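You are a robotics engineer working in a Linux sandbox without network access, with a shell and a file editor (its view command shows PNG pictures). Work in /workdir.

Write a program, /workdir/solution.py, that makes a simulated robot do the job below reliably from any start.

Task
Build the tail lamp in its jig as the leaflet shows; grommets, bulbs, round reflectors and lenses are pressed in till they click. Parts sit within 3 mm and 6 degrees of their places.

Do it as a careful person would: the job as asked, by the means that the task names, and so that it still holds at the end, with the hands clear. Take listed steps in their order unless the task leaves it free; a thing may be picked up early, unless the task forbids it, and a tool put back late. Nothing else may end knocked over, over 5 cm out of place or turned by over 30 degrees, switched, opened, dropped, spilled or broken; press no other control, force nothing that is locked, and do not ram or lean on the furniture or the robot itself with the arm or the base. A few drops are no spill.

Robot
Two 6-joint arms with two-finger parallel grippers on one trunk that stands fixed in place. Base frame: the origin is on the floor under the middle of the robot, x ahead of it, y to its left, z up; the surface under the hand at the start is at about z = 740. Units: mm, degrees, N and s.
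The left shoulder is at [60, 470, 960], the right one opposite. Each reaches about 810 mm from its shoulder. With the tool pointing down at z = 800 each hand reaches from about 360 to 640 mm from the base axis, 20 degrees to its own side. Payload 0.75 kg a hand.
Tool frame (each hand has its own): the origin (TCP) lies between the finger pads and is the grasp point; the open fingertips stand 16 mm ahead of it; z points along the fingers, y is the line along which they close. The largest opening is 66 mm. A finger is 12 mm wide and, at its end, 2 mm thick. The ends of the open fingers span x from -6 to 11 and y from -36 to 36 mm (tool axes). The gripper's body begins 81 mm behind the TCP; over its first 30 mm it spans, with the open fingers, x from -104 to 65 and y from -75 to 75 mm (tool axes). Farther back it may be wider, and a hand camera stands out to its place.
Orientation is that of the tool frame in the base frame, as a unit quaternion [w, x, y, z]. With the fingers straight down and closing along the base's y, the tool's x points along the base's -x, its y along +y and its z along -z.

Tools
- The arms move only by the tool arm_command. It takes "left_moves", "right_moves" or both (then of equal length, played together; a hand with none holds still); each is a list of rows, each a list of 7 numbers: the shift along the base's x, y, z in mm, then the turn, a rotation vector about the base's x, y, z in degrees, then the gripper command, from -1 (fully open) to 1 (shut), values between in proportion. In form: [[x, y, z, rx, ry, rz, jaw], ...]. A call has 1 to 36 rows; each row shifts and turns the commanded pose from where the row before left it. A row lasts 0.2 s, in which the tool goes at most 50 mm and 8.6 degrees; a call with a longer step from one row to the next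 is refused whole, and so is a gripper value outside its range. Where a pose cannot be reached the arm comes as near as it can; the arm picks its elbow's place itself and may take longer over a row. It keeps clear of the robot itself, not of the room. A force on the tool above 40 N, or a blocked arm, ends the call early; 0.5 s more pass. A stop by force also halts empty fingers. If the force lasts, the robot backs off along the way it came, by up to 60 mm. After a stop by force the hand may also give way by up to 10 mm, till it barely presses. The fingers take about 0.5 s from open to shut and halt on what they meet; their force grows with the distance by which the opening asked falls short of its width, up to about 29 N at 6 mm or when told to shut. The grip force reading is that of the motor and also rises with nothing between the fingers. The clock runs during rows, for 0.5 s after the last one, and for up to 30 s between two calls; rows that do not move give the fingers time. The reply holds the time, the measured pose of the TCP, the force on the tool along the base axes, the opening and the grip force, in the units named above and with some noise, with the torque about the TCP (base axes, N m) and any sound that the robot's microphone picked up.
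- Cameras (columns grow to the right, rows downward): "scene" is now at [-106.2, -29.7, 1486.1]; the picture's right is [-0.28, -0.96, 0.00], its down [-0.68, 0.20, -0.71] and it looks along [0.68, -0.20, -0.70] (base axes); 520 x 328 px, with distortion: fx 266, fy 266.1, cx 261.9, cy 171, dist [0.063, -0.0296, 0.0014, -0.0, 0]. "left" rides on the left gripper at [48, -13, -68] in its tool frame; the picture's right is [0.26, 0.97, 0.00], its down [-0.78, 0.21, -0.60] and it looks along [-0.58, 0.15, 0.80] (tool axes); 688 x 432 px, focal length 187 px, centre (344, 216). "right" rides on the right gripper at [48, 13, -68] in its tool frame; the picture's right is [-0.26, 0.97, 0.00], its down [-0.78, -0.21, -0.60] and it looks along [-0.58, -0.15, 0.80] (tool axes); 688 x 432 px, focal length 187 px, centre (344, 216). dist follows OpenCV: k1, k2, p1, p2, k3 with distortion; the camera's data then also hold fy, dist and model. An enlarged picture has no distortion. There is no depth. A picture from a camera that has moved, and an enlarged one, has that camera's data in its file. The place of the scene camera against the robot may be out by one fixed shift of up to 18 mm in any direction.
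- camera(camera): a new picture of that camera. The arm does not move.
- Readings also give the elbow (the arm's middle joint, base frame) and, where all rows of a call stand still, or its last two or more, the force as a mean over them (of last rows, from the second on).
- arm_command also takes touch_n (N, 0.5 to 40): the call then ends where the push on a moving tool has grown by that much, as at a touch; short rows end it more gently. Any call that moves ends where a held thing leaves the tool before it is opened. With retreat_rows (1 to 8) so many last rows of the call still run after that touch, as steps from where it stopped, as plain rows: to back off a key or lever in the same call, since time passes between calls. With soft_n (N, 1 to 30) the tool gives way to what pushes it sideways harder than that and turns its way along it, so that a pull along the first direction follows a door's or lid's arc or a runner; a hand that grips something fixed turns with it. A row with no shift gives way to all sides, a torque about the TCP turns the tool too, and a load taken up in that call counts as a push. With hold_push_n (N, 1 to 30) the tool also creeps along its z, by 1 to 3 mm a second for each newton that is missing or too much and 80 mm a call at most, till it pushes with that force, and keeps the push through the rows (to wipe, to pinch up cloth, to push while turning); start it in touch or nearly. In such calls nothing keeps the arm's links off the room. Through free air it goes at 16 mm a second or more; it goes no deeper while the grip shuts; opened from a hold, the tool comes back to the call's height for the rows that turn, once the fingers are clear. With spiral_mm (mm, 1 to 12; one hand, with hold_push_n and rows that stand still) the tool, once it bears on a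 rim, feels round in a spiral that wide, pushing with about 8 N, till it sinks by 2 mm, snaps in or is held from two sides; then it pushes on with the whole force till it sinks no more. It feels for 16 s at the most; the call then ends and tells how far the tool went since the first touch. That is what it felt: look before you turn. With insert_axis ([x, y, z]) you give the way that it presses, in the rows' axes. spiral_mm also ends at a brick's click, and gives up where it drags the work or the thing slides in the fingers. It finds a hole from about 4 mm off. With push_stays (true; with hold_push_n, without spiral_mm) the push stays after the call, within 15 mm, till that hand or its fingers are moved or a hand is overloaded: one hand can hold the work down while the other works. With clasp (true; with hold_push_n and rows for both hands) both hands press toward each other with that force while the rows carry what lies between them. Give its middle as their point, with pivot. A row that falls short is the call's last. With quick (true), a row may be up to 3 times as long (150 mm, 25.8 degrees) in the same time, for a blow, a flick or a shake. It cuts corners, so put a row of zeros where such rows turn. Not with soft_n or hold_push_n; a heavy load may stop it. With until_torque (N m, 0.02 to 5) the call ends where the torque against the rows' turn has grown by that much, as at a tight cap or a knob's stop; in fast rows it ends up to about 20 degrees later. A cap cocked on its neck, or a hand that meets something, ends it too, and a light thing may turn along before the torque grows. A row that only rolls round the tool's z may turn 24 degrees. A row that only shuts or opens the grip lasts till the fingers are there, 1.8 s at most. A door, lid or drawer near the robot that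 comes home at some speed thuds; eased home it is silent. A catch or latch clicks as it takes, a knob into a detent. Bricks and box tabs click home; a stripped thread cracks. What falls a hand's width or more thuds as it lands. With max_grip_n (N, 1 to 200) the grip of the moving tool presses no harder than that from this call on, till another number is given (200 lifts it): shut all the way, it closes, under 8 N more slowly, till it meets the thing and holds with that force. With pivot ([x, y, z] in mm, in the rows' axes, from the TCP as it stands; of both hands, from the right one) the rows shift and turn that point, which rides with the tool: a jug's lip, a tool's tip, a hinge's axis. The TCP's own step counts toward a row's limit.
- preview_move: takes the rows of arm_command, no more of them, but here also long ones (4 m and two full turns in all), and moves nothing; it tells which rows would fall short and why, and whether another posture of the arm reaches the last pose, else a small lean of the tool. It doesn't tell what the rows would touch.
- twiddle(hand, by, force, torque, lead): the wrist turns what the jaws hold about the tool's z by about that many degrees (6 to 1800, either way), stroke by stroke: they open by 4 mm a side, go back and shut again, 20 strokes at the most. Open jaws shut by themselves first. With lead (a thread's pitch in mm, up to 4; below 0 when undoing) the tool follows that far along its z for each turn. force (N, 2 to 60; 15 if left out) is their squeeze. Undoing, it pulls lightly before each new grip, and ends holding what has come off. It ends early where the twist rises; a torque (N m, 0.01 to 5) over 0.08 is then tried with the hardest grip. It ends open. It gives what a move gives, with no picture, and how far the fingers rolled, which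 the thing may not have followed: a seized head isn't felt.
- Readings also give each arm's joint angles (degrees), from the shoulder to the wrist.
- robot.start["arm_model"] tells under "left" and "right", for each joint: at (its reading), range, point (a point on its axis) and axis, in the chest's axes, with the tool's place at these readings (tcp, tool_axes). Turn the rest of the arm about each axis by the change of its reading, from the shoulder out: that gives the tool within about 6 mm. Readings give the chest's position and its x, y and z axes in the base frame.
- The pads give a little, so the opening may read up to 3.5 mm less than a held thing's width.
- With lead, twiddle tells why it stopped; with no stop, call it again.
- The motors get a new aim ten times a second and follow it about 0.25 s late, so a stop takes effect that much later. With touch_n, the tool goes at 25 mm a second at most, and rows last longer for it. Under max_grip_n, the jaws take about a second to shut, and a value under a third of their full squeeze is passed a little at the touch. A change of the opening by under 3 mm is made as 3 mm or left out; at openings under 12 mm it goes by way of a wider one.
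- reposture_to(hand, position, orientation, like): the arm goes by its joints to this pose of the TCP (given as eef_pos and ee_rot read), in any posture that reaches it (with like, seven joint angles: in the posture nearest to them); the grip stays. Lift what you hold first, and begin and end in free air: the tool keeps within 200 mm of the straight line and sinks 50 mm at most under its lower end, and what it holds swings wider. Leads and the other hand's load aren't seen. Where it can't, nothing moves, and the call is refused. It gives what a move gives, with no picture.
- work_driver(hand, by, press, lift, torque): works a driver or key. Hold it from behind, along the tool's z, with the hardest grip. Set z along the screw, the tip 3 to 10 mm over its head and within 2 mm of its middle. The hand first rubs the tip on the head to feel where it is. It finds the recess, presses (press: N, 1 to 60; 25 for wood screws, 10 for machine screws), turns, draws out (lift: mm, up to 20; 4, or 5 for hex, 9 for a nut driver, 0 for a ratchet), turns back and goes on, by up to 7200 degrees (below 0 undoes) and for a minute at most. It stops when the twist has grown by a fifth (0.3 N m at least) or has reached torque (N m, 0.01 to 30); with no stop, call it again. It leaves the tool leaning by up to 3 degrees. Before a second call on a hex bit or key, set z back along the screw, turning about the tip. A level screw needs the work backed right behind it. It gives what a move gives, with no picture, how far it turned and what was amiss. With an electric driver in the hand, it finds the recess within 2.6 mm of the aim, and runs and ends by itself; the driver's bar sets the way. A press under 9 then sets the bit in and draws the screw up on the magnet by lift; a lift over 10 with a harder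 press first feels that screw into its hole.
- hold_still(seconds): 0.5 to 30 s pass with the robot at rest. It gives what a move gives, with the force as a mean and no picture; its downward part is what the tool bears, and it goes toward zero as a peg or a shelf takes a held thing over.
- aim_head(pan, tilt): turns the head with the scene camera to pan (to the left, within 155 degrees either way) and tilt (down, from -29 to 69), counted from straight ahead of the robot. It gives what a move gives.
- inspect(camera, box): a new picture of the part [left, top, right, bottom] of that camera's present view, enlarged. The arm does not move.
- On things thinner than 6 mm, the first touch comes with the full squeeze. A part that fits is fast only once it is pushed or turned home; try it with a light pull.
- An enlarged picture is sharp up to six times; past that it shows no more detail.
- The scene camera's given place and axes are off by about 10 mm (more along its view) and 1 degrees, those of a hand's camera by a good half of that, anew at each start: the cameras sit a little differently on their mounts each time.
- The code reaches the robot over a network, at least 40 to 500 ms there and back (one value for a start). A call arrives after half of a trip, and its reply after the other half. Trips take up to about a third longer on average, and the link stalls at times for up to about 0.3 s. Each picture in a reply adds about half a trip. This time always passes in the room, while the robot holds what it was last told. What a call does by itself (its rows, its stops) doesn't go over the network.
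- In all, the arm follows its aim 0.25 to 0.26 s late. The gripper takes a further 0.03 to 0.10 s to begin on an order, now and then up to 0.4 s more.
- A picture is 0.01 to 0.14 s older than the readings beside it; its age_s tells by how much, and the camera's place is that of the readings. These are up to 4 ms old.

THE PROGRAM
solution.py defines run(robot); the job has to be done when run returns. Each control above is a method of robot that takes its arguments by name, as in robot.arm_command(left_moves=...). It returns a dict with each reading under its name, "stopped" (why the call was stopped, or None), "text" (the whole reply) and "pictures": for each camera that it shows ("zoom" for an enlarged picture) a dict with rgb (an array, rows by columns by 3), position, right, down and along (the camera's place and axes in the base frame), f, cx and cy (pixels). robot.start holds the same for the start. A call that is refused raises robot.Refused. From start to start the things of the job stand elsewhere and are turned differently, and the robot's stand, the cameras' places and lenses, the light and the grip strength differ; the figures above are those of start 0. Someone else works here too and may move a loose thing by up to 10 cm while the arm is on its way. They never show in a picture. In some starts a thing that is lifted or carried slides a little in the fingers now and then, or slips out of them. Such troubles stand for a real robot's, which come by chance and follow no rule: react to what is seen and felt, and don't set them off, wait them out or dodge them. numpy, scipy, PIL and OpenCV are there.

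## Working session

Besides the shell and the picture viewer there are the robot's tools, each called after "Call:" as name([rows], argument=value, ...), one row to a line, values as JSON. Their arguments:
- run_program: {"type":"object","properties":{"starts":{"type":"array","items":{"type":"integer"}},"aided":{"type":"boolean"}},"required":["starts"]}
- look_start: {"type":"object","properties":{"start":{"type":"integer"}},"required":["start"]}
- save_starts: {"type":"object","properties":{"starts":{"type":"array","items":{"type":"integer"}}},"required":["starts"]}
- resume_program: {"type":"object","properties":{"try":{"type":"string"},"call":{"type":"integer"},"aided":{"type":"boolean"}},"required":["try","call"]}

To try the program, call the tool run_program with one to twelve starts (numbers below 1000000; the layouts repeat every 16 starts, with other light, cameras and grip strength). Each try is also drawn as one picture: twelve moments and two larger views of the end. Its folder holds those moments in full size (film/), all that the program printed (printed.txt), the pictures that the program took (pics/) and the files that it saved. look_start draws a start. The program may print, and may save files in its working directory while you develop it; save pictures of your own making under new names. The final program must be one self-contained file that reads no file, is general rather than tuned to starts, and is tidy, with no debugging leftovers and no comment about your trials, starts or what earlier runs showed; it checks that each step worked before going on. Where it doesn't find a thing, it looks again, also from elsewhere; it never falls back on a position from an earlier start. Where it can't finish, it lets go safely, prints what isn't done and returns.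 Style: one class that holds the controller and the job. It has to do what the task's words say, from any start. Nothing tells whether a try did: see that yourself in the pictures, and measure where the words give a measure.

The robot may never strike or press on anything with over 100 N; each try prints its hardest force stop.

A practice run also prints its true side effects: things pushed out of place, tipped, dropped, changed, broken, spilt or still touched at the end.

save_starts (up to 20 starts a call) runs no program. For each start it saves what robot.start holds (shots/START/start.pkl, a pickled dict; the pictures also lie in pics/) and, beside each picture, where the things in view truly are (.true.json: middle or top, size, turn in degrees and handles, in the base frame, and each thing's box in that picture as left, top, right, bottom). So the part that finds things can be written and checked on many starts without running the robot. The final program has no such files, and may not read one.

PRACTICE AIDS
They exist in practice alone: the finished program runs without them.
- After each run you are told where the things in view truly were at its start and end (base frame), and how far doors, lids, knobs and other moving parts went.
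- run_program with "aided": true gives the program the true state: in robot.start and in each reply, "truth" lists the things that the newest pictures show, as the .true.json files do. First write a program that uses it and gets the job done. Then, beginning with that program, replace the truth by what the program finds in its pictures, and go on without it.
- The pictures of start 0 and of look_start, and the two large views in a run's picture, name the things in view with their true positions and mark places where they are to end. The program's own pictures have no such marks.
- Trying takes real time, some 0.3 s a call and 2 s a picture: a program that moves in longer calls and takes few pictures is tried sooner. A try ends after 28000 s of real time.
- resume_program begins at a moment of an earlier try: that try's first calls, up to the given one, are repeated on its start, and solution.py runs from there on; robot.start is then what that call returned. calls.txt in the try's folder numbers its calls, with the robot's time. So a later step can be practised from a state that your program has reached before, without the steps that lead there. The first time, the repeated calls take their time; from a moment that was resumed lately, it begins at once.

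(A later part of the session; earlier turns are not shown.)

```bash
cd /workdir && cat src/d_class.py
```

```text
# ---------------------------------------------------------------- the controller and the job

PARK = {'left': [200, 620, 1060], 'right': [230, -480, 1080]}
GRID = np.array([180, -820])  # the corner of the 1 mm maps of the bench
GRID_SIZE = 700, 1500
MARGINS = 0, 1.5, 3, 5
REGRASP = 4  # the cost of putting a part down and taking it anew
SLIDE = 3  # and that of sliding the jig
FRICTION = np.array([0.28, 0.66, 0.46, 0.15, 0.12, 0.3])  # degrees by which a moving joint trails its aim
DROOP = np.array([0, 1.07, 0.91, 0, -0.23, 0])  # degrees by which the joints hang off their aim at mid reach
SAG = np.array([0.63, 1.43, 0.2, 0.3])  # and how that grows with their levers
# The tries at a seat: a shift, and a turn that is scaled to the part's size.
SEEK = [(0, 0, 0)] * 2 + [(*r * rot([0, 0, 137.5 * k])[0, :2], (1, -1, 0)[k % 3])
                          for k, r in enumerate(np.linspace(1, 2.4, 7))]
WOBBLE = np.array([0.8, 0.8, 0.8, 0.25, 0.25, 0.25])  # what the arm model leaves unexplained


def cells(pitch, z):
    """The points of a map of the bench, at that pitch and height."""
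    x, y = np.mgrid[:GRID_SIZE[0]:pitch, :GRID_SIZE[1]:pitch]
    return np.dstack([x + GRID[0], y + GRID[1], 0 * x + z])


class Setback(Exception):
    """A step did not work; it may be tried again after a fresh look."""


class LampBuilder:
    def __init__(self, robot):
        self.robot, self.reply = robot, robot.start
        self.frames, self.covariance = [], np.zeros((0, 0))
        scene = self.reply['pictures']['scene']
        self.head = self.add_frame([12, 12, 12, 1, 1, 1], f=scene['f'], centre=np.array([scene['cx'], scene['cy']]),
                                   size=np.array(scene['rgb'].shape[1::-1]), aimed=False)
        self.arms = {hand: self.add_arm(hand) for hand in HANDS}
        self.things = [self.add_frame(np.ones(6), name=name, model=KINDS[name], found=False, seat=None, votes=0)
                       for name in (*FIXTURES, 'housing', *(name for name, _ in SEATS))]
        self.jig, *self.trays, self.housing = self.things[:4]
        self.seats = [Record(name='housing', T=NEST, parent=self.jig, part=None)]
        self.seats += [Record(name=name, T=T, parent=self.housing, part=None) for name, T in SEATS]
        self.grasps = {name: grasps(name) for name in HANDLING}
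        self.jig_placed = self.clicked = False
        self.mirages = []  # where the head camera showed a part that a close look did not
        self.clutter = np.zeros(GRID_SIZE, 'f4')
        self.bench = np.zeros(GRID_SIZE, 'u1')
        self.lane = np.zeros(GRID_SIZE, 'u1')  # what is kept free for sliding the jig
        self.overview, self.wall = None, GRID[1]

    # ------------------------------------------------------------ the filter

    def add_frame(self, spread, parent=None, T=np.eye(4), **traits):
        n = len(self.covariance)
        frame = Record(T=T, parent=parent, at=slice(n, n + len(spread)), J=np.eye(6), errors=None, **traits)
        self.covariance = np.pad(self.covariance, (0, len(spread)))
        self.covariance[frame.at, frame.at] = np.diag(np.square(spread))
        self.frames.append(frame)
        return frame

    def add_arm(self, hand):
        base = self.add_frame([2, 2, 2.5, 0.1, 0.1, 0.1])
        links = self.add_frame([1, 1, 1.5, 2.5, 2.5, 3, 0.5, 0.5, 0.7, 0.7], base, hand=hand)
        links.errors = np.zeros(10)
        tool = self.add_frame(WOBBLE, links)
        picture = self.reply['pictures'][hand]
        camera = self.add_frame([3.5, 3.5, 4.5, 0.35, 0.35, 0.35], tool, MOUNT[hand], f=picture['f'],
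                                size=np.array(picture['rgb'].shape[1::-1]))
        arm = Record(hand=hand, links=links, tool=tool, camera=camera, jaw=self.reply[hand + '_opening'], held=None,
                     width=0, origin=None, parked=False, calibrated=False, astray=False)
        links.joints = inverse(hand, self.reading(hand))
        arm.aim = forward(hand, self.balance(links.joints))
        self.bend(links)
        return arm

    def reading(self, hand):
        w, x, y, z = self.reply[hand + '_ee_rot']
        return pose(self.reply[hand + '_eef_pos'], Rotation.from_quat([x, y, z, w]).as_matrix())

    @staticmethod
    def error_terms(joints):
        """How an arm's ten errors, an offset for each joint and a sag for four, add to the joint readings."""
        shoulder, forearm, roll, pitch = np.radians([joints[1] + 11, joints[1] + joints[2], joints[3], joints[4]])
        hand = np.sin(forearm) * np.cos(pitch) + np.cos(forearm) * np.cos(roll) * np.sin(pitch)
        elbow = np.sin(forearm) + 0.25 * hand
        levers = [0, 1.5 * np.sin(shoulder) + elbow - 1.8, elbow - 0.9, -np.sin(forearm) * np.sin(roll) * np.sin(pitch),
                  np.sin(forearm) * np.cos(roll) * np.cos(pitch) + np.cos(forearm) * np.sin(pitch), 0]
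        return np.c_[np.eye(6), np.diag(levers)[:, 1:5]]

    def bend(self, links):
        terms = self.error_terms(links.joints)
        links.T, J = chain(links.hand, links.joints + terms @ links.errors)
        links.J = J @ terms

    def follow(self, arm, T):
        """Takes in a new reading of a tool's pose; the unexplained error fades with the distance moved."""
        joints, at = inverse(arm.hand, T), arm.tool.at
        kept = np.exp(-norm((joints - arm.links.joints) / [25, 25, 40, 60, 60, 90]) - 0.02)
        arm.links.joints = joints
        self.bend(arm.links)
        arm.tool.T = nudge(np.eye(4), kept * gap(np.eye(4), arm.tool.T))
        self.covariance[at] *= kept
        self.covariance[:, at] *= kept
        self.covariance[at, at] += np.diag(WOBBLE ** 2 * (1 - kept ** 2))

    def world(self, frame):
        return self.world(frame.parent) @ frame.T if frame else np.eye(4)

    def middle(self, thing):
        return apply(self.world(thing), thing.model.centre)

    def relative(self, viewer, frame):
        """The pose of a frame as seen from another, and how it changes with the filter's state."""
        W, H = self.world(frame), np.zeros((6, len(self.covariance)))
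        for sign, link in ((1, frame), (-1, viewer)):
            while link:
                H[:, link.at] += sign * adjoint(inv(W) @ self.world(link)) @ link.J
                link = link.parent
        return inv(self.world(viewer)) @ W, H

    def fuse(self, viewer, frame, seen, information):
        """Takes in one measurement of a frame's pose as seen from another; a big surprise is blamed on that frame."""
        values, vectors = np.linalg.eigh(information)
        root, done = (vectors * np.sqrt(values.clip(0))).T, np.zeros(len(self.covariance))
        T, H = self.relative(viewer, frame)
        if self.surprise(root @ gap(T, seen), root @ H) > 30:
            self.covariance[frame.at, frame.at] += np.outer(gap(T, seen), gap(T, seen))
        for _ in range(3):
            T, H = self.relative(viewer, frame)
            H = root @ H
            gain = self.covariance @ H.T @ inv(H @ self.covariance @ H.T + np.eye(6))
            step = gain @ (H @ done - root @ gap(seen, T)) - done
            done += step
            for link in self.frames:
                if link.errors is None:
                    link.T = nudge(link.T, step[link.at])
                else:
                    link.errors += step[link.at]
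                    self.bend(link)
        self.covariance -= gain @ H @ self.covariance
        self.covariance = (self.covariance + self.covariance.T) / 2

    def surprise(self, residual, H):
        return residual @ np.linalg.solve(H @ self.covariance @ H.T + np.eye(6), residual)

    def loosen(self, thing, spread, about=None):
        """Adds doubt to a thing's pose, in the axes of the world pose `about` (else the base's, at its middle)."""
        A = adjoint(inv(self.world(thing)) @ (pose(self.middle(thing)) if about is None else about)) * spread
        self.covariance[thing.at, thing.at] += A @ A.T

    def assume(self, thing, T, spread, parent=None):
        """Forgets a thing's past and takes it to be about there."""
        thing.T, thing.parent, thing.found = T, parent, True
        self.covariance[thing.at] = self.covariance[:, thing.at] = 0
        self.loosen(thing, spread)

    def attach(self, thing, parent):
        """From now on the thing moves with that frame."""
        thing.T, H = self.relative(parent, thing)
        thing.parent = parent
        self.covariance[thing.at] = H @ self.covariance
        self.covariance[:, thing.at] = self.covariance @ H.T

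    # ------------------------------------------------------------ seeing

    @staticmethod
    def camera_pose(picture):
        U, _, V = np.linalg.svd(np.c_[picture['right'], picture['down'], picture['along']])
        return pose(picture['position'], U @ V)

    def known(self, *but):
        return [thing for thing in self.things if thing.found and not any(thing is other for other in but)]

    def surroundings(self, view, thing, T):
        """What may hide a thing that is expected at T, as a function of where in the picture it proves to be."""
        eye, centre = inv(self.world(view.camera)), apply(T, thing.model.centre)
        riding = [(finger_shape(self.reply[arm.hand + '_opening']), inv(arm.camera.T))
                  for arm in self.arms.values() if arm.camera is view.camera]
        standing, raised = [], apply(inv(eye) @ T, thing.model.points)[:, 2].min() > BENCH + 4
        for other in self.known(thing):
            U = eye @ self.world(other)
            at = apply(U, other.model.centre)
            if other.parent is view.camera.parent is not None:
                riding.append((other.model.shape, U))
            elif norm(np.cross(at, unit(centre))) < other.model.radius + thing.model.radius + 10:
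                standing.append((other.model.shape[int(other.name in FIXTURES and raised):], U))
        if view.camera is self.head:
            return lambda _: standing
        return lambda now: riding + [(shape, now @ inv(T) @ U if thing.model.radius > 60 else
                                      pose(apply(now, thing.model.centre) - centre) @ U) for shape, U in standing]

    def sighting(self, view, frame, model=None):
        """Fits a thing's outline, or that of a model which nothing hides, near where it is expected."""
        T, H = self.relative(view.camera, frame)
        spread = np.linalg.cholesky(2 * H @ self.covariance @ H.T + np.diag([0.2] * 3 + [0.05] * 3))
        return locate(view, model or frame.model, T, (lambda _: []) if model else self.surroundings(view, frame, T), spread)

    def observe(self, view, thing, least=0.35, jump=None, about=None, repeated=False):
        """Looks for a thing where it is expected, and takes the sighting in if the outline matches.

        With `jump` it is also sought that much farther off, in case it has slid or been moved. A `repeated` view
        tells nothing new about a thing that has stayed.
        """
        fit, before = self.sighting(view, thing), self.covariance.copy()
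        if jump:
            self.loosen(thing, jump, about)
            wide = self.sighting(view, thing)
            if wide.score > max(fit.score, least) + 0.06:
                fit, repeated = wide, False
            else:
                self.covariance = before
        if fit.score >= least and not repeated:
            self.fuse(view.camera, thing, fit.T, fit.information)
        return fit.score >= least

    def respin(self, view, part):
        """Turns a bulb about its axis to where the sightings of its flat base agree best."""
        if part.name.endswith('bulb'):
            T = self.relative(view.camera, part)[0]
            weight = 0.3 if view.camera is self.head else 1
            votes = part.votes + weight * spin_votes(view, part.model, T, self.surroundings(view, part, T)(T))
            spin = turn(z=(3 * votes.argmax() + 90) % 180 - 90)
            part.votes, part.T = np.roll(votes, -votes.argmax()), part.T @ spin
            self.covariance[part.at] = adjoint(spin).T @ self.covariance[part.at]
            self.covariance[:, part.at] = self.covariance[:, part.at] @ adjoint(spin)

    def look(self, arm, point=None, radius=0):
        """A picture from a hand's camera: all of its view, or enlarged round a point."""
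        if point is None:
            picture = self.robot.camera(camera=arm.hand)['pictures'][arm.hand]
        else:
            at, half = apply(inv(self.world(arm.camera)), point), arm.camera.size / 2
            reach = half * np.clip(arm.camera.f * radius * norm(at) / at[2] ** 2 / half[1], 1 / 6, 1)
            centre = (half + arm.camera.f * at[:2] / at[2]).clip(reach, 2 * half - reach)
            box = np.r_[centre - reach, centre + reach].round().astype(int).tolist()
            picture = self.robot.inspect(camera=arm.hand, box=box)['pictures']['zoom']
        self.follow(arm, self.camera_pose(picture) @ inv(MOUNT[arm.hand]))
        return make_view(arm.camera, *(picture[key] for key in ('rgb', 'f', 'cx', 'cy')))

    def enlarge(self, slopes):
        """An enlarged picture from the head camera, round the ray that has these slopes to the right and down."""
        reach = self.head.f * np.array([0.23, 0.145])
        centre = (self.head.centre + self.head.f * np.array(slopes)).clip(reach, self.head.size - reach)
        box = np.r_[centre - reach, centre + reach].round().astype(int).tolist()
        return self.robot.inspect(camera='scene', box=box)['pictures']['zoom']

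    def glance(self, point):
        at = apply(inv(self.world(self.head)), point)
        return make_view(self.head, *stitch([self.enlarge(at[:2] / at[2])]))

    def floor_at(self, point, *but):
        """The height of the bench, tray, jig or housing under a point."""
        height = BENCH
        for thing in self.known(*but):
            if thing.model.radius > 100 and thing.parent in (None, self.jig):
                W = self.world(thing)
                at = tuple(apply(inv(W), point)[:2])
                for solid in thing.model.shape:
                    if solid.radius > 50 and solid.points[:, 2].max() < 25 and cv2.pointPolygonTest(
                            cv2.convexHull(solid.points[:, :2].astype('f4')), at, True) > -5:
                        height = max(height, W[2, 3] + solid.points[:, 2].max())
        return height

    def on_lamp(self, part):
        at, points = self.relative(self.jig, part)[0][:2, 3], self.jig.model.points[:, :2]
        return self.jig.found and (points.min(0) < at).all() and (at < points.max(0)).all()

    def tray(self, name):
        """The tray that a kind of part comes in."""
        return self.trays[name in ('housing', 'reflector', 'red lens', 'amber lens')]

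    def judge(self, view, thing, W, around):
        """Fits a thing's outline near a guessed pose and rates the result by edges, colour and the way it lies."""
        model, eye, fixture = thing.model, self.world(view.camera), thing.name in FIXTURES
        tilt, side = 5 if 1 < lean(W) < 179 else 1, 1 + 0.03 * model.radius
        spread = adjoint(inv(W) @ pose(apply(W, model.centre))) * [side, side, 8 if fixture else 3, tilt, tilt, 5]
        fit = locate(view, model, inv(eye) @ W, around, spread)
        fit.world, fit.tilt, scale = self.grounded(view, thing, eye @ fit.T), tilt, view.f / fit.T[2, 3]
        patch = skin(view, model, fit.T, around(fit.T))
        fit.colour = np.r_[sample(view.colours[model.colour], patch), 0].mean(dtype=float)
        inner, outer = (silhouette(view, [(model.shape, fit.T)], mm * scale) for mm in (1, 5))
        fit.spill = 0 if fixture else np.r_[view.strange[outer > inner], 0].mean()
        fit.merit = ((fit.score - 0.25) * np.sqrt(fit.length / scale / model.radius / 8) + 0.4 * fit.colour
                     - 0.6 * fit.spill + likelihood(model, fit.world) + self.rib_bonus(view, thing, fit.T))
        if thing.name.endswith('bulb') and view.camera is self.head:  # upright, it looks as if it pointed away
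            fit.merit += 0.1 * (lean(fit.world) < 8)
        if thing.name == 'grommet':  # the trays' taller holders look much like one
            fit.merit -= any(norm(apply(self.world(tray), solid.centre) - apply(fit.world, model.centre)) < 8
                             for tray in self.trays for solid in tray.model.shape if solid.points[:, 2].max() > 18)
        return fit

    def grounded(self, view, thing, W):
        """Shifts a pose along the line of sight till the thing stands on what is under it."""
        centre, points = apply(W, thing.model.centre), apply(W, thing.model.points)
        ray = centre - self.world(view.camera)[:3, 3]
        ray, low = ray / ray[2], points[:, 2].min()
        if thing.name in FIXTURES:
            return pose(ray * (BENCH - W[2, 3])) @ W
        return pose(ray * (self.floor_at(centre + ray * (BENCH + 9 - low), thing) - low)) @ W

    def recognise(self, view, thing, pixel):
        """The best reading of a patch of colour as this thing, lying in any way."""
        model, eye = thing.model, self.world(view.camera)
        sighted = apply(eye, 500 * np.r_[(pixel - view.centre) / view.f, 1])
        best, around = Record(merit=-9, score=0), None
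        for group in attitudes(model):
            guesses = []
            for R in group:
                heart = apply(R, model.centre if model.radius > 40 else model.shape[0].centre)
                T = inv(eye) @ self.grounded(view, thing, pose(sighted - heart) @ R)
                around, size = around or self.surroundings(view, thing, T), model.radius * view.f / T[2, 3]
                score, T = slide(view, model, T, around(T), view.colours[model.colour], 0.4 * size)
                guesses.append((score + likelihood(model, R), eye @ T))
            for _, W in sorted(guesses, key=lambda guess: -guess[0])[:5]:
                fit = self.judge(view, thing, self.grounded(view, thing, W), around)
                best = max(best, fit, key=lambda option: option.merit)
            if best.score > 0.7 and best.spill < 0.1 and thing.name != 'reflector':
                break
        return best

    def find_board(self, view, thing):
        """Looks for the jig or a tray: a rectangle of its colour with the bench round it."""
        uv = project(view, apply(inv(self.world(view.camera)), cells(4, BENCH + 9)))
        own, green = (((uv > 0) & (uv < view.size)).all(2) * sample(view.colours[name] * view.workplace, uv).astype('f4')
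                      for name in (thing.model.colour, 'bench'))
        near, half = np.moveaxis(np.mgrid[-240:241:4, -240:241:4], 0, 2), np.ptp(thing.model.points[:, :2], axis=0) / 2
        scores, yaws, fits = [], range(0, 180, 3), []
        for yaw in yaws:
            beyond = (abs(near @ rot([0, 0, yaw])[:2, :2]) - half).max(2)
            inside, rim = np.float32(beyond < 0), np.float32(abs(beyond - 8) < 8)
            scores.append(cv2.filter2D(own - 3 * green, -1, inside / inside.sum())
                          + cv2.filter2D(green - own, -1, rim / rim.sum()))
        best = np.max(scores, axis=0)
        for other in self.known():
            if other.name in FIXTURES:
                best[norm(cells(4, 0)[..., :2] - self.middle(other)[:2], axis=2) < 150] = -9
        for _ in range(2):
            i, j = np.unravel_index(best.argmax(), best.shape)
            for yaw in yaws[np.argmax([score[i, j] for score in scores])] + np.array([0, 180]):
                W = pose(cells(4, BENCH)[i, j]) @ turn(z=yaw) @ shift(*-thing.model.centre[:2])
                around = self.surroundings(view, thing, inv(self.world(view.camera)) @ W)
                fits += [self.judge(view, thing, W, around)] * int(best[i, j] > 0.6)
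            cv2.circle(best, (int(j), int(i)), 45, -9, -1)
        if fits:
            facing = 0.15 * (thing is not self.jig)  # a tray's label is more likely to face the robot
            thing.fit = fit = max(fits, key=lambda option: option.merit + facing * option.world[0, 0])
            level = shift(*fit.world[:2, 3], BENCH) @ turn(z=bearing(fit.world[:, 0]))
            self.assume(thing, level, [30, 30, 0.2, 0.05, 0.05, 10])
            self.fuse(view.camera, thing, fit.T, fit.information)

    @staticmethod
    def rib_bonus(view, thing, T):
        """An amber lens is nearly square; its ribs run along its y."""
        if thing.name != 'amber lens':
            return 0
        top = np.mgrid[-14:14:29j, -14:14:29j, 36:37].reshape(3, -1).T
        uv = project(view, apply(T, top))
        slopes = np.stack([sample(g, uv).sum(1) for g in view.gradients], 1)
        across, along = (np.var((slopes * unit(project(view, apply(T, top + axis)) - uv)).sum(1)) for axis in np.eye(3)[:2])
        return 0.15 * (across - along) / (across + along + 1e-12)

    def candidates(self, view, name, count):
        """Pixels at which a part of that kind may show: patches of its colour that nothing known accounts for."""
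        model, eye = KINDS[name], inv(self.world(view.camera))
        colour = view.colours[model.colour] * self.unexplained(view, model.colour)
        if name == 'bowl':
            colour = np.maximum(colour, 0.7 * view.strange)  # it mirrors all sorts of colours
        if model.radius < 40:
            bulk = np.ones((int(52 * view.scale),) * 2, 'u1')
            colour *= 1 - cv2.morphologyEx(cv2.dilate(view.strange, disc(2)), cv2.MORPH_OPEN, bulk)
        if view.camera is self.head:
            colour *= silhouette(view, [([tube(None, 0, 340, 0, 30)], eye @ self.world(board))
                                        for board in (self.jig, self.tray(name))], 0)
        pixels = blobs(colour * view.workplace, 0.75 * model.radius * view.scale, count)
        if name == 'grommet':
            holes, heads = (project(view, apply(eye @ self.world(self.tray(name)) @ shift(z=z), RINGS)) for z in (0, 5))
            pixels += list(heads[(sample(view.colours['dark'] * view.workplace, holes) > 0.5)
                                 & ((holes > 0) & (holes < view.size)).all(1)])
        return pixels

    def find(self, view, name, least):
        """Looks all over a view for the missing parts of one kind, and adopts readings of at least that merit."""
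        model, tried = KINDS[name], []
        missing = [thing for thing in self.things if thing.name == name and not thing.found]

        def plausible(fit):
            taken = [self.middle(other) for other in self.known() if other.model.radius < 100]
            taken += [spot for kind_name, spot in self.mirages if kind_name == name and view.camera is self.head]
            return fit.score > 0.3 and fit.merit > least and all(
                norm(apply(fit.world, model.centre) - spot) > 0.7 * model.radius for spot in taken)

        while missing:
            for pixel in self.candidates(view, name, len(missing) + (2 if model.radius > 40 else 6)):
                if all(norm(pixel - fit.pixel) > 0.25 * model.radius * view.scale for fit in tried):
                    tried.append(self.recognise(view, missing[0], pixel))
                    tried[-1].pixel = pixel
                    if plausible(tried[-1]) and tried[-1].merit > 0.7 and tried[-1].spill < 0.15:
                        break
            fits = [fit for fit in tried if plausible(fit)]
            if not fits:
                return
            self.adopt(view, missing.pop(0), max(fits, key=lambda option: option.merit))

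    def adopt(self, view, thing, fit):
        """Takes a thing to lie as it was recognised; its height is in doubt where the ground is uneven."""
        W, points, tilt = fit.world, apply(fit.world, thing.model.points), 2 * fit.tilt
        rim = points[cv2.convexHull(points[:, :2].astype('f4'), returnPoints=False).ravel()]
        rim += unit(rim - rim.mean(0)) * 10 * (thing.model.radius < 40)
        floors = [self.floor_at(point, thing) for point in rim[::1 + len(rim) // 8]]
        rough = 0.6 + 0.5 * np.ptp(floors) + 10 * (max(floors) > BENCH + 15) + 2 * (view.camera is self.head)
        if thing.model.radius > 40 and np.ptp(floors) < 1 and lean(W) < 4:
            W, tilt = pose(W[:3, 3]) @ turn(z=bearing(W[:, 0])), 0.4
        thing.fit, thing.votes, fit.rough = fit, 0, rough
        self.assume(thing, W, [20, 20, rough, tilt, tilt, 10])
        self.fuse(view.camera, thing, fit.T, fit.information)
        for slot in self.world(self.trays[0]) @ SLOTS:
            if thing.name.endswith('bulb') and lean(W) < 15 and norm(slot[:2, 3] - W[:2, 3]) < 6:
                self.assume(thing, slot, [2, 2, 0.5, 2, 2, 3])
                self.observe(view, thing)
                thing.votes = 3 * np.cos(np.radians(np.arange(0, 360, 6)))
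        self.respin(view, thing)

    def unexplained(self, view, colour, *but):
        """The pixels where no known thing can pass for that colour; those that nothing explains are marked strange."""
        eye = inv(self.world(view.camera))

        def outside(ignored):
            return 1 - silhouette(view, [([solid for solid in thing.model.shape if solid.colour not in ignored],
                                          eye @ self.world(thing)) for thing in self.known(*but)], 1)

        free = outside(('wood', 'brown'))
        view.strange = free * (sum(view.colours[name] for name in ('bench', 'wood', 'brown')) < 0.4)
        return free if colour == 'dark' else outside(('wood', 'brown', 'dark'))

    def take_stock(self, view):
        """Finds everything in the head camera's view: first where it was, then anywhere."""
        view.colours, view.scale = colour_maps(view.rgb), view.f / 930
        green = cv2.morphologyEx((view.colours['bench'] > 0.5).astype('u1'), cv2.MORPH_OPEN, disc(8))
        _, labels, stats, _ = cv2.connectedComponentsWithStats(green)
        view.workplace = np.zeros(green.shape, 'u1')
        cv2.fillConvexPoly(view.workplace, cv2.convexHull(cv2.findNonZero(green * (stats[labels, 4] > 20000))), 1)
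        for thing in self.known():
            if thing.name in FIXTURES:
                self.observe(view, thing, 0.3, [8, 8, 0, 0, 0, 3], repeated=True)
            elif not thing.parent and not self.on_lamp(thing):
                thing.found = self.observe(view, thing, np.clip(thing.fit.score - 0.15, 0.35, 0.5), repeated=True)
        for thing in (self.jig, *self.trays):
            if not thing.found:
                self.find_board(view, thing)
        for name in ('red lens', 'amber lens', 'housing'):
            self.find(view, name, 0.3)
        for least in (0.6, 0.3):
            for name in ('reflector', 'amber bulb', 'white bulb', 'bowl', 'collar', 'grommet'):
                self.find(view, name, least)
        eye = inv(self.world(self.head))
        explained = silhouette(view, [(thing.model.shape, eye @ self.world(thing)) for thing in self.known()], 4)
        strange = cv2.morphologyEx((view.colours['bench'] < 0.5) * (1 - explained), cv2.MORPH_OPEN, disc(4))
        self.overview = Record(f=view.f, centre=view.centre, size=view.size, workplace=view.workplace,
                               strange=cv2.morphologyEx(strange, cv2.MORPH_CLOSE, disc(6)))
        self.map_bench()

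    def map_bench(self):
        """Maps the bench top up to the wall, and how tall at most the things are that do not belong to the job."""
        view, eye = self.overview, inv(self.world(self.head))
        uv = project(view, apply(eye, cells(2, BENCH)))
        seen = ((uv > 15) & (uv < view.size - 15)).all(2)
        bench = seen & (sample(view.workplace, uv) > 0)
        self.wall = GRID[1] + 2 * np.argmax(bench.sum(0) > 20)
        solid = seen & (np.cumsum(bench.any(1)) > 15)[:, None] & (cells(2, 0)[..., 1] > self.wall + 15)
        height = np.zeros(seen.shape, 'f4')
        for z in range(0, 250, 5):
            solid &= sample(view.strange, project(view, apply(eye, cells(2, BENCH + z)))) > 0
            height[solid] = z
        height[~seen & (cells(2, 0)[..., 0] > 400)] = 250
        self.bench, self.clutter = (a.repeat(2, 0).repeat(2, 1) for a in (bench.astype('u1'), height))
```

```bash
cd /workdir && cat src/e_move.py src/f_plan.py
```

```text
    # ------------------------------------------------------------ moving

    def tool(self, arm):
        return self.world(arm.tool)

    def pinch(self, arm):
        return apply(self.tool(arm), PINCH)

    def opening(self, arm):
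        return self.reply[arm.hand + '_opening']

    def joints_for(self, arm, T):
        """The joint readings at which the tool truly is at T."""
        joints = inverse(arm.hand, inv(arm.links.parent.T) @ T @ inv(arm.tool.T))
        return joints - self.error_terms(joints - arm.links.errors[:6]) @ arm.links.errors

    def command(self, arm, aims, rest=0, **options):
        """Sends an arm through joint aims, one row each where that is slow enough; tells whether it got through."""
        rows, jaw = [], float(np.clip(1 - arm.jaw / 33, -1, 1))
        for joints in aims:
            T = forward(arm.hand, joints)
            step = np.r_[T[:3, 3] - arm.aim[:3, 3], rotvec(T @ inv(arm.aim))]
            parts = int(max(norm(step[:3]) / 48, norm(step[3:]) / 8.4)) + 1
            rows += [[*(step / parts).tolist(), jaw]] * parts
            arm.aim = T
        rows += [[0, 0, 0, 0, 0, 0, jaw]] * rest
        for first in range(0, len(rows), 36):
            self.reply = self.robot.arm_command(**{arm.hand + '_moves': rows[first:first + 36]}, **options)
            self.follow(arm, self.reading(arm.hand))
            self.clicked |= any(sound in str(self.reply.get('heard')) for sound in ('click', 'snap'))
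            if self.reply['stopped']:
                in_air = 'left the tool' in self.reply['stopped']
                arm.aim = forward(arm.hand, self.balance(arm.links.joints)) if in_air else self.reading(arm.hand)
                arm.astray = True
                return False
            if any('out of reach' in key for key in self.reply):
                arm.astray = True
                raise Setback(f'the {arm.hand} hand fell short of its place')
        return True

    def balance(self, joints):
        """The aim under which the joints stay at these readings."""
        return joints - DROOP - self.error_terms(joints)[:, 6:] @ SAG

    def trace(self, arm, path, rest=1):
        """Moves the tool through true poses, aiming each joint ahead by what its friction will hold back."""
        route = np.array([arm.links.joints] + [self.joints_for(arm, T) for T in path])
        ahead = (4 * np.diff(route, axis=0)).clip(-FRICTION, FRICTION)
        if not self.command(arm, [self.balance(q) + lead for q, lead in zip(route[1:], ahead)], rest):
            raise Setback(f'the {arm.hand} arm was stopped: {self.reply["stopped"]}')
        return arm.links.joints - route[-1]

    def glide(self, arm, T, speed=10, rest=1):
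        """A straight move at `speed` mm a row."""
        start = self.tool(arm)
        step = gap(start, T)
        rows = int(max(norm(step[:3]) / speed, norm(step[3:]) / 6)) + 1
        return self.trace(arm, [nudge(start, step * (k + 1) / rows) for k in range(rows)], rest)

    def settle(self, arm, T, within, tries, point=PINCH, weights=(1, 1, 0.5)):
        """Moves through free air to T and corrects until a point of the tool is that near, by weights along its axes."""
        for _ in range(tries):
            trust = 0.3 if norm(gap(self.tool(arm), T)[:3]) < 12 else 0.15
            self.glide(arm, T)
            error, miss = gap(T, self.tool(arm)), apply(self.tool(arm), point) - apply(T, point)
            if arm.astray and norm(self.reply[arm.hand + '_ft_force']) < 8:
                arm.aim = nudge(arm.aim, min(trust + 0.04 * norm(miss), 0.8) * error.clip(-12, 12))
            else:
                arm.aim = nudge(arm.aim, trust * error.clip(-4, 4))
            if norm(miss @ T[:3, :3] * weights) < within:
                break
        return miss

    def grip(self, arm, opening, force=200):
        arm.jaw = min(opening, 66)
        if not self.command(arm, [], 3, max_grip_n=force):
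            self.command(arm, [], 3)

    def travel(self, arm, goal, opening=None):
        """Goes up, across and down to a pose, high enough for the hand and its load to clear everything."""
        for other in self.arms.values():
            if other is not arm and not other.parked:
                self.park(other)
        arm.parked = False
        self.cross(arm, goal, opening)

    def park(self, arm):
        self.cross(arm, pose(PARK[arm.hand]) @ turn(y=180))
        if arm.astray:  # a move that was stopped or fell short has shifted the robot's aim
            arm.aim, arm.astray = forward(arm.hand, self.balance(arm.links.joints)), False
        arm.parked = True

    def cross(self, arm, goal, opening=None):
        start, relief = self.tool(arm), cv2.dilate(self.relief(arm.held)[0], np.ones((41, 41), 'u1'))
        first, last = inverse(arm.hand, start), inverse(arm.hand, goal)
        way = gap(start, goal)
        rows = int(max(norm(way[:3]) / 34, norm(way[3:]) / 7, abs(last - first).max() / 9)) + 1
        path = [forward(arm.hand, q) for q in np.linspace(first, last, 2 * rows + 1)]
        path = [shift(*-leeway(T, self.wall).clip(-99, 0)) @ T for T in path]
        points = np.vstack([*hand_points(self.opening(arm)), hand_points(opening or self.opening(arm))[0]]
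                           + ([apply(arm.held.T, arm.held.model.points)] if arm.held else []))
        cruise = max(T[2, 3] + (sample(relief.T, P[:, :2] - GRID) - P[:, 2]).max() + 17
                     for T in path for P in [apply(T, points)])
        path = [shift(z=max(min(cruise, BENCH + 230) - T[2, 3], 0)) @ T for T in path[::2]]
        rise, fall = path[0][2, 3] - start[2, 3], path[-1][2, 3] - goal[2, 3]
        path = path[:1] * (2 if rise > 5 else 0) + path[1:] + path[-1:] * int(fall > 10)
        arm.jaw = opening or arm.jaw
        self.trace(arm, path + [shift(z=z) @ goal for z in np.linspace(fall, 0, int(np.ceil(fall / 20)) + 1)[1:]])

    def push(self, arm, T, force, rows=3):
        """Pushes with about that force (a vector) while the tool, in touch, is kept at T."""
        joints = self.joints_for(arm, T)
        load = torques(arm.hand, joints, force) / STIFFNESS
        slip = (4 * (self.joints_for(arm, pose(2 * unit(force)) @ T) - arm.links.joints)).clip(-FRICTION, FRICTION)
        start, end = inverse(arm.hand, arm.aim), self.balance(joints) + load + slip
        end[1:3] = min(end[1], 68), max(end[2], 25)
        return self.command(arm, np.linspace(start, end, rows + 1)[1:], 1)

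    def ease(self, arm):
        """Takes the push off, so that nothing springs when the fingers open."""
        self.command(arm, [self.balance(arm.links.joints)], 1)

    # ------------------------------------------------------------ planning

    def relief(self, *but):
        """Height maps of all that stands on the bench, each grown by one of the margins."""
        height = np.full(GRID_SIZE, BENCH, 'f4')
        quads = np.concatenate([np.zeros((0, 4, 3))] + [
            apply(W, solid.quads[solid.normals @ W[2, :3] > 0.15])
            for thing in self.known(*but) for W in [self.world(thing)] for solid in thing.model.shape])
        corners, tops = ((quads[..., 1::-1] - GRID[::-1]) * 8).round().astype('i4'), quads[..., 2].max(1)
        for k in np.argsort(tops):
            cv2.fillConvexPoly(height, corners[k], tops[k], shift=3)
        height = np.maximum(height, BENCH + self.clutter)
        return [cv2.dilate(height, disc(margin)) + margin for margin in MARGINS]

    @staticmethod
    def crowding(relief, tools, opening):
        """How near to things the hand comes at each of these poses: 0 when clear, infinite when it touches."""
        cost = np.zeros(len(tools))
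        fingers, body = hand_points(opening)
        for points, levels in ((fingers, zip(relief, (0, 0, 0, 0), (np.inf, 2, 0.7, 0.2))),
                               (body, zip(relief[-1:] * 3, (0, 6, 15), (np.inf, 1, 0.3)))):
            P = points @ tools[:, :3, :3].transpose(0, 2, 1) + tools[:, None, :3, 3]
            for height, room, price in levels:
                cost[(P[..., 2] - sample(height.T, P[..., :2] - GRID) < room).any(1)] += price
        return cost

    def reach_costs(self, tools):
        """For each hand, how awkward it is to come down on each of these tool poses."""
        slant, roll = 180 - lean(tools), np.degrees(np.arcsin(abs(tools[:, 2, 1]).clip(0, 1)))
        costs = np.full((2, len(tools)), np.inf)
        for row, hand in zip(costs, HANDS):
            span = norm(tools[:, :3, 3] - LINKS[5][2] * tools[:, :3, 2] - SHOULDER[hand], axis=1)
            fair = np.flatnonzero((slant < 65) & (roll < 46) & (span < 600))
            if len(fair):
                row[fair] = (np.maximum(*(strain(hand, shift(z=z) @ tools[fair], self.wall) for z in (0, 30)))
                             + (slant[fair] / 45) ** 4 + (roll[fair] / 20) ** 2)
        return costs

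    def pose_costs(self, relief, tools, opening, touch=np.inf):
        costs = self.reach_costs(tools)
        fair = np.flatnonzero(np.isfinite(costs).any(0))
        costs[:, fair] += self.crowding(relief, tools[fair], min(opening, 66)).clip(0, touch)
        return costs

    def place_costs(self, relief, name, W):
        """The cost of having a part at W, for each hand, each likeness of the part and each grasp."""
        G = self.grasps[name]
        costs = np.zeros((2, *G.poses.shape[:2]))
        for width in set(G.widths):
            tools = W @ G.poses[:, G.widths == width]
            costs[..., G.widths == width] = self.pose_costs(relief, tools.reshape(-1, 4, 4), width + 8).reshape(
                2, *tools.shape[:2])
        return costs + G.levers / 2

    def fitting_costs(self, name):
        """Fitting is surest with the hand nearly upright; a little tilt shows more of a bulb's base."""
        return ((self.grasps[name].tilts - (15 if name.endswith('bulb') else 5)) / 35) ** 2

    def resting_places(self, relief, part, tilts):
        """Poses on free, flat spots where a part can be put down at these tilts in order to take it anew."""
        model, height, places = KINDS[part.name], relief[0], []
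        flat = (cv2.dilate(height, disc(1)) - cv2.erode(height, disc(1)) < 1) & (height < BENCH + 11)
        room = cv2.distanceTransform(flat * self.bench * (1 - self.lane), cv2.DIST_L2, 3)
        spots = 8 * np.argwhere(room[::8, ::8] > np.ptp(model.points[:, 1]) / 2 + 8)
        reach = np.array([norm(spots + GRID - SHOULDER[hand][:2], axis=1) for hand in HANDS])
        far = norm(spots + GRID - self.middle(part)[:2], axis=1)
        wishes = np.array([reach.max(0)] + [abs(reach[k] - ideal) + 0.3 * far for k in (0, 1) for ideal in (380, 480)])
        rolled = bearing(self.world(part)[2, 1::-1]) + np.array([-30, 0, 30])
        for tilt in tilts if len(spots) else ():
            for spin in rolled if tilt and model.symmetry else [0]:
                R = turn(x=tilt) @ turn(z=spin) @ pose(-model.centre)
                sole = footprint(apply(R, model.points))
                for yaw in range(0, 360 if tilt else 360 // (model.symmetry or 360), 15 if model.radius > 40 else 30):
                    clear = sample(room.T, spots[:, None] + apply(turn(z=yaw), sole)[:, :2]).min(1)
                    best = set((wishes - 2 * clear.clip(0, 55) + 1e4 * (clear < 8)).argmin(1))
                    places += [shift(*spots[k] + GRID, height[tuple(spots[k])] - sole[0, 2]) @ turn(z=yaw) @ R
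                               for k in best if clear[k] >= 8]
        return places

    def plan(self, part, seats):
        """The first leg of the cheapest way to a seat: the arm, the grasp, and where to put the part down, if at all.

        With no seats given, the part is only to be put down elsewhere.
        """
        relief, name, G = self.relief(part), part.name, self.grasps[part.name]
        take = self.place_costs(relief, name, self.world(part))
        fits = np.array([self.place_costs(relief, name, self.world(seat)).min(1) for seat in seats]
                        or [take[:, 0] + np.inf]) + self.fitting_costs(name)
        fits -= 1.1 * fits.min((1, 2), keepdims=True).clip(0, 20)  # the easy seats are kept for the awkward parts
        onward, places = [fits.min(0)], [None]
        if (take.min(1) + onward[0]).min() > take.min() + REGRASP:
            places += self.resting_places(relief, part, HANDLING[name].stops)
        if len(places) > 1:
            shaky = [3 * (name.endswith('bulb') and lean(W) < 45) for W in places[1:]]
            stops = np.array([self.place_costs(relief, name, W).min(1) + risk for W, risk in zip(places[1:], shaky)])
            rest = onward[0] if seats else 0
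            for _ in range(3):
                through = stops + REGRASP + (stops + rest).min((1, 2), keepdims=True)
                rest = np.minimum(rest, through.min(0))
            onward += list(through)
        total = np.array(onward) + take.min(1)
        place, hand, grasp = np.unravel_index(total.argmin(), total.shape)
        return Record(cost=total.min(), part=part, arm=self.arms[HANDS[hand]], width=G.widths[grasp],
                      grasp=G.poses[take[hand, :, grasp].argmin(), grasp], stop=places[place],
                      seat=seats and seats[fits[:, hand, grasp].argmin()])

    def release_pose(self, arm, places):
        """The one of these places at which the hand best puts its part, and the likeness of the part for it."""
        options, relief = likenesses(arm.held.model), self.relief(arm.held)
        tools = (shift(z=1.5) @ np.array(places)[:, None] @ options @ inv(arm.held.T)).reshape(-1, 4, 4)
        costs = (self.pose_costs(relief, tools, arm.width + 6, 6)
                 + self.pose_costs(relief, shift(z=2.5) @ tools, arm.width + 6))[HANDS.index(arm.hand)]
        costs += norm(rotvec(inv(self.tool(arm)) @ tools), axis=1) / 180
        if np.isinf(costs.min()):
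            raise Setback(f'the {arm.held.name} lies awkwardly in the fingers')
        place, like = divmod(costs.argmin(), len(options))
        return places[place], options[like]

    def effort(self, W):
        """For poses W of the jig: about what it costs to bring all the parts there from where they lie."""
        total = np.zeros(len(W))
        for name, G in self.grasps.items():
            seats, parts = [seat.T for seat in self.seats if seat.name == name], self.loose(name)
            if seats and parts:
                usual = np.flatnonzero((G.tilts % 15 == 0) & (abs(G.tilts) < 50))[::3 if name.endswith('bulb') else 1]
                relief = self.relief(*parts)
                for T, part in zip(seats, parts * len(seats)):
                    take = self.place_costs(relief, name, self.world(part)).min(1)[:, usual].clip(0, 50)
                    take = (take - take.min()).clip(0, REGRASP * (2 + part.model.radius / 30))
                    tools = (W @ NEST @ T)[:, None, None] @ G.poses[::1 + len(G.poses) // 18, usual]
                    fit = self.reach_costs(tools.reshape(-1, 4, 4)).reshape(2, *tools.shape[:3]).min(2)
                    total += (take[:, None] + fit + self.fitting_costs(name)[usual]).min((0, 2)).clip(0, 40)
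        return total

    def plan_slide(self):
        """Where to slide the jig so that both arms reach it well, by which grasp, and which parts are in its way."""
        small = [part for part in self.known() if part.model.radius < 40]
        start, relief, G = self.world(self.jig), self.relief(self.jig, *small), self.grasps['jig']
        room, overhang = (cv2.distanceTransform(mask.astype('u1'), cv2.DIST_L2, 3).T
                          for mask in (relief[0] < BENCH + 3, self.bench == 0))
        sole, spots = footprint(self.jig.model.points), np.reshape([self.middle(part)[:2] for part in small], (-1, 1, 2))

        def moved(x, y, yaw):
            return shift(x, y) @ start @ turn(z=yaw)

        def track(step):
            return np.array([apply(moved(*share * step), sole)[:, :2] for share in np.linspace(0, 1, 7)])

        def in_way(step):
            distances = norm(spots - track(step)[::2].reshape(-1, 2), axis=2).min(1)
            return [part for part, distance in zip(small, distances) if step.any() and distance < part.model.radius + 5]

        def passable(step):
            cell = track(step) - GRID
            clear = sample(room, cell)
            least = np.minimum(clear[0] - 1, np.clip(clear[0].min() - 1, 4, 12))
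            return (clear > least).all() and sample(overhang, cell[-1]).max() < 35

        steps = [step for step in np.mgrid[-180:21:15, -105:151:15, -30:31:6].reshape(3, -1).T if passable(step)]
        steps = np.array([(0, 0, 0)] + steps[::1 + len(steps) // 400])
        costs = (self.effort(np.array([moved(*step) for step in steps])) + norm(steps / (50, 50, 10), axis=1)
                 + [sample(overhang, track(step)[-1] - GRID).max() / 10 + REGRASP * len(in_way(step)) for step in steps])
        take, holds = self.place_costs(self.relief(), 'jig', start), (start @ G.poses[0] @ pose(PINCH))[:, :3, 3]
        for k in np.argsort(costs)[:min((costs < costs[0] - SLIDE).sum(), 40)]:
            goal, across = moved(*steps[k]), np.cross(UP, unit(steps[k] * (1, 1, 0)))
            grips = ((take + self.place_costs(relief, 'jig', goal))[:, 0]
                     + abs((holds - self.middle(self.jig)) @ across) / 10  # a pull off its middle turns the jig
                     + [3 * abs(unit(holds - SHOULDER[hand]) @ across) for hand in HANDS])  # an arm is soft sideways
            if np.isfinite(grips.min()):
                hand, grasp = np.unravel_index(grips.argmin(), grips.shape)
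                return Record(part=self.jig, arm=self.arms[HANDS[hand]], width=G.widths[grasp], grasp=G.poses[0, grasp],
                              goal=goal, in_way=in_way(steps[k]), track=track(steps[k]))
        return None
```

```bash
cd /workdir && sed -n 1,260p src/g_job.py
```

```text
    # ------------------------------------------------------------ looking round

    def survey(self):
        """Takes the hands out of the way and finds everything on the bench."""
        for arm in self.arms.values():
            if not arm.parked:
                self.park(arm)
        if not self.head.aimed:
            self.reply = self.robot.aim_head(pan=0, tilt=52)
        tiles = [self.enlarge((u, v)) for v in (-0.135, 0.135) for u in (-0.57, -0.155, 0.26, 0.675)]
        if not self.head.aimed:
            self.head.T, self.head.aimed = self.camera_pose(tiles[0]), True
        self.take_stock(make_view(self.head, *stitch(tiles)))

    def viewpoints(self, arm, target, azimuth, distance, stances):
        """Tool poses, with their costs, that have the hand's camera that far from a point and looking at it.

        A stance is the tool's tilt with the slope at which the camera looks down.
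        """
        relief, options = self.relief(), []
        for swing in (0, -30, 30, -60, 60, -100, 100, -140, 140):
            for tilt, slope in stances:
                heading = turn(z=azimuth + swing)
                eye = apply(pose(target) @ heading @ turn(y=slope), [-distance, 0, 0])
                T = pose(eye) @ heading @ turn(y=180 - tilt) @ pose(-arm.camera.T[:3, 3])
                while inverse(arm.hand, T)[2] < 42:
                    T[:2, 3] -= 10 * unit(T[:2, 3] - SHOULDER[arm.hand][:2])
                cost = (strain(arm.hand, T, self.wall) + self.crowding(relief, shift(z=-10) @ T[None], 66)[0]
                        + (swing / 70) ** 2 + slope / 50 + norm(apply(T, arm.camera.T[:3, 3]) - eye) / 60)
                options += [(cost, T)] * int(np.isfinite(cost))
        return options

    def view_from(self, arm, options, opening=66):
        if not options:
            raise Setback(f'the {arm.hand} hand finds no place to look from')
        self.travel(arm, min(options, key=lambda option: option[0])[1], opening)

    def orient(self, view, *but):
        """Places a hand's picture by the large things that it shows."""
        eye = inv(self.world(view.camera))
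        shown = [(len(outline(view, thing.model.shape, eye @ self.world(thing))[0]), thing)
                 for thing in self.known(*but) if thing.model.radius > 100 and thing.parent is not view.camera.parent]
        return [thing for count, thing in sorted(shown, key=lambda item: -item[0])[:2]
                if count > 100 and self.observe(view, thing)]

    def calibrate(self, arm):
        """Learns where the hand's camera sits by the fingers, and the arm's errors by the things on the bench."""
        landmark = self.housing if arm.hand == 'left' else self.trays[0]
        for thing, swing, tilt, opening in ((self.jig, 0, 15, 66), (landmark, 30, 0, 24), (self.jig, -35, 30, 66),
                                            (landmark, -30, 25, 66), (self.jig, 40, 10, 66)):
            target = self.middle(thing if thing.found else self.jig)
            azimuth = bearing(target - SHOULDER[arm.hand]) + swing
            self.view_from(arm, self.viewpoints(arm, target, azimuth, 230, [(tilt, 50), (0, 70)]), opening)
            if swing in (0, 30):
                fingers = kind(finger_shape(self.opening(arm))[:2])
                view = self.look(arm, apply(self.tool(arm), [4, 0, 0]), 25 + opening / 4)
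                fit = self.sighting(view, arm.tool, fingers)
                if fit.score > 0.35:
                    self.fuse(arm.camera, arm.tool, fit.T, fit.information)
            self.orient(self.look(arm))

    def loose(self, name):
        return [part for part in self.known() if part.name == name and not part.seat]

    def seek(self, name):
        """Looks for a missing part with the head camera, then from above with the hands' cameras."""
        self.survey()
        spots = [np.array([x, y, BENCH]) for x in (370, 520, 670) for y in range(-550, 551, 220)]
        home = self.middle(self.tray(name))
        for spot in sorted(spots, key=lambda point: norm(point - home)):
            if self.loose(name):
                return
            arm = self.arms['left' if spot[1] > 0 else 'right']
            self.view_from(arm, self.viewpoints(arm, spot, bearing(spot - SHOULDER[arm.hand]), 300, [(5, 75), (15, 60)]))
            self.orient(self.look(arm))
            view = self.look(arm, spot, 115)
            view.colours, view.scale = colour_maps(view.rgb), view.f / apply(inv(self.world(arm.camera)), spot)[2]
            view.workplace = 1 - silhouette(view, [(finger_shape(66), inv(arm.camera.T))], 4)
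            self.find(view, name, 0.35)
        if not self.loose(name):
            self.mirages.clear()
            raise Setback(f'no {name} is to be seen')

    def examine(self, arm, part, azimuth):
        """Looks at a loose part from the side and finds out just how it lies; an odd pose needs a second view to agree."""
        centre, options, seen = self.middle(part), [], False
        for cost, T in self.viewpoints(arm, centre, azimuth, 165 + part.model.radius / 2, [(20, 42), (5, 50), (5, 65)]):
            eye = inv(T @ arm.camera.T)
            covered = hidden(apply(eye @ self.world(part), part.model.points[::7]),
                             [(thing.model.shape, eye @ self.world(thing)) for thing in self.known(part)])
            options.append((cost + 4 * covered.mean(), T))
        for attempt in range(3):
            self.view_from(arm, options)
            options = [(cost - min(norm(gap(T, self.tool(arm))), 110) / 40, T) for cost, T in options]
            view = self.look(arm, self.middle(part), part.model.radius + 25)
            self.orient(view, part)
            if part.model.radius > 40:
                odd = self.on_lamp(part) or lean(self.world(part)) > 4
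                if odd and not seen:
                    self.loosen(part, [6, 6, 10, 6, 6, 4])
                if self.observe(view, part, 0.4, [6, 6, 2, 2, 2, 6]):
                    if seen or not odd:
                        return
                    seen = True
            else:
                view.colours, T = colour_maps(view.rgb), self.relative(arm.camera, part)[0]
                self.unexplained(view, part.model.colour, part)
                fit = self.recognise(view, part, project(view, apply(T, part.model.shape[0].centre)))
                known = self.judge(view, part, self.world(part), self.surroundings(view, part, T))
                if seen and known.merit > fit.merit - 0.08 and self.observe(view, part, 0.35, [1, 1, 4, 4, 4, 4]):
                    return self.respin(view, part)
                fit = max(fit, known, key=lambda option: option.merit)
                if fit.score > 0.35 and fit.merit > 0.3:
                    seen, upright = True, max(lean(fit.world), lean(self.world(part))) < 8
                    self.adopt(view, part, fit)
                    if upright and fit.score > 0.5 and fit.rough < 2:
                        return
            if attempt and not seen:
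                self.miss(part)

    def miss(self, thing):
        self.mirages.append((thing.name, self.middle(thing)))
        thing.found = False
        raise Setback(f'the {thing.name} is not where it was seen')

    # ------------------------------------------------------------ handling

    def holds(self, arm):
        return -5.7 < self.opening(arm) - arm.width < 3

    def seize(self, plan):
        """Comes down on a thing till the open fingers stand round it, and shuts them."""
        arm, thing = plan.arm, plan.part

        def above(height):
            T = self.world(thing) @ plan.grasp
            return pose(height * unit(UP - T[2, 1] * T[:3, 1])) @ T

        top = apply(self.world(thing), thing.model.points)[:, 2].max() - apply(above(0), PINCH)[2]
        self.travel(arm, above(top + 28), 66)
        self.loosen(thing, [0.5, 0.5, 0, 0, 0, 0.5])
        view = self.look(arm, self.middle(thing), thing.model.radius + 10)
        if not self.observe(view, thing, 0.35, [6, 6, 1.5 * (thing is not self.jig), 0, 0, 8]):
            self.miss(thing)
        hold = above(0)
        self.respin(view, thing)
        plan.grasp = inv(self.world(thing)) @ hold
        arm.jaw, arm.width = min(plan.width + 9, 66), plan.width
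        for _ in range(2):
            self.settle(arm, above(top + 9), 2, 3)
            if norm(self.settle(arm, above(0), 1.4, 4, weights=(0.8, 1.4, 1))) < 4:
                return self.grip(arm, 0, 16 if thing.name == 'grommet' else 200)
        raise Setback(f'the fingers did not get round the {thing.name}')

    def take(self, plan):
        """Grips a part and checks by their opening that the fingers have it; they centre it between them."""
        arm, part, hold = plan.arm, plan.part, apply(plan.grasp, PINCH)
        self.seize(plan)
        arm.held, arm.origin, part.votes = part, self.world(part), 0.6 * part.votes
        self.attach(part, arm.tool)
        if not self.holds(arm):
            raise Setback(f'the fingers did not close on the {part.name}')
        self.loosen(part, [0.7, 1.5, 0.5, 3, 2, 3], self.tool(arm) @ pose(PINCH))
        across = np.r_[part.T[1, :3], np.radians(np.cross(hold, part.T[1, :3]))] / 0.25
        self.fuse(arm.tool, part, shift(y=-0.15 - apply(part.T, hold)[1]) @ part.T, np.outer(across, across))

    def is_latched(self, arm, seat):
        """Tries a gripped part with a light pull: if it is latched, the housing comes up with it."""
        start, spot = self.tool(arm), self.world(seat)[:3, 3]
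        self.observe(self.look(arm, spot, 70), self.housing)
        self.settle(arm, shift(z=6) @ start, 1.5, 3)
        view, before, spot = self.look(arm, spot, 70), self.covariance.copy(), self.world(seat)[:3, 3]
        self.loosen(self.housing, [0, 0, 4, 2, 2, 0], pose(spot))
        lifted, self.covariance = self.world(arm.camera) @ self.sighting(view, self.housing).T @ seat.T, before
        latched = lifted[2, 3] - spot[2] > (self.tool(arm)[2, 3] - start[2, 3]) / 2 - 0.5
        if latched:
            self.push(arm, start, -4 * UP)
            self.loosen(self.housing, [0.7, 0.7, 0.3, 0.2, 0.2, 0.4])
        return latched

    def lift(self, arm, height=30):
        self.glide(arm, shift(z=height) @ self.tool(arm), rest=0)

    def let_go(self, arm, parent=None, height=38):
        """Opens the fingers a little and draws them up and away."""
        part, arm.held = arm.held, None
        part.model = KINDS[part.name]
        self.ease(arm)
        self.attach(part, parent)
        self.loosen(part, [1, 1, 2, 4, 4, 3])
        self.grip(arm, max(arm.width, self.opening(arm)) + 6)
        self.lift(arm, height)

    def sight(self, arm, seat=None):
        """Measures the held part and its seat, or else the things round it, in one picture."""
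        part, pads = arm.held, self.tool(arm) @ pose(PINCH)
        if not self.holds(arm):
            raise Setback(f'the {part.name} has slipped out')
        if part.name == 'grommet':
            part.model = squashed(KINDS[part.name], part.T[1, :3], self.opening(arm) + 1.25)
        aim = (self.middle(part) + self.world(seat or part)[:3, 3]) / 2
        view = self.look(arm, aim, part.model.radius + 22)
        self.loosen(part, [0.3, 0.1, 0.3, 0.5, 2, 0.5], pads)
        if not any(self.observe(view, part, 0.3, [4 * k, 0.5, 4 * k, 3, 12 * k, 3], pads) for k in (1, 2.5)):
            raise Setback(f'the {part.name} has turned in the fingers')
        if seat:
            self.loosen(seat.parent, [0.3, 0.3, 0, 0, 0, 0.15])
            if not self.observe(view, seat.parent, 0.3, [4, 4, 0.5, 0, 0, 2]) and seat.parent is self.housing:
                raise Setback('the housing is not where it was seen')
            if part is self.housing:
                overhead = self.glance(self.middle(part))
                self.observe(overhead, self.jig, 0.25)
                self.observe(overhead, part, 0.25)
        else:
            self.orient(view)
        return view

    def put_down(self, arm, places):
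        """Sets the held part down gently at the best of these places."""
        part, (W, like) = arm.held, self.release_pose(arm, places)

        def over(height):
            return shift(z=height) @ W @ like @ inv(part.T)

        self.travel(arm, over(22))
        with suppress(Setback):
            self.sight(arm)
        self.settle(arm, over(3), 2, 2)
        self.push(arm, over(0), -2 * UP)
        self.let_go(arm)

    def slide_jig(self, plan):
        """Grips the jig, bears half of its weight and draws it over the bench, as hard as it takes."""
        arm, pull, done = plan.arm, 0, 0
        self.seize(plan)
        start = self.world(self.jig)
        grasp, way = inv(start) @ self.tool(arm), gap(start, plan.goal)
        length = norm(way * (1, 1, 0, 0, 0, 2))

        def place():
            heading = turn(z=bearing(self.tool(arm)[:, 1]) - bearing(grasp[:, 1]))
            return shift(*(self.pinch(arm) - apply(heading @ grasp, PINCH))[:2], BENCH) @ heading

        for _ in range(45):
            if done > length - 4 or not self.holds(arm):
                break
            force = pull * start[:3, :3] @ way[:3] / length + 15 * UP
            if not self.push(arm, nudge(start, way * min(1, (done + 8) / length)) @ grasp, force):
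                break
            before, done = done, gap(start, place()) @ (way * (1, 1, 0, 0, 0, 4)) / length
            pull = np.clip(pull + 1.5 - (done - before) / 5, 0, 24)
        self.assume(self.jig, place(), [6, 6, 0.2, 0.05, 0.05, 4])
        self.ease(arm)
        self.grip(arm, plan.width + 14)
        self.lift(arm, 80)
        if not self.observe(self.look(arm), self.jig) or done < length - 20:
            raise Setback('the jig did not slide to its place')

    # ------------------------------------------------------------ fitting
```

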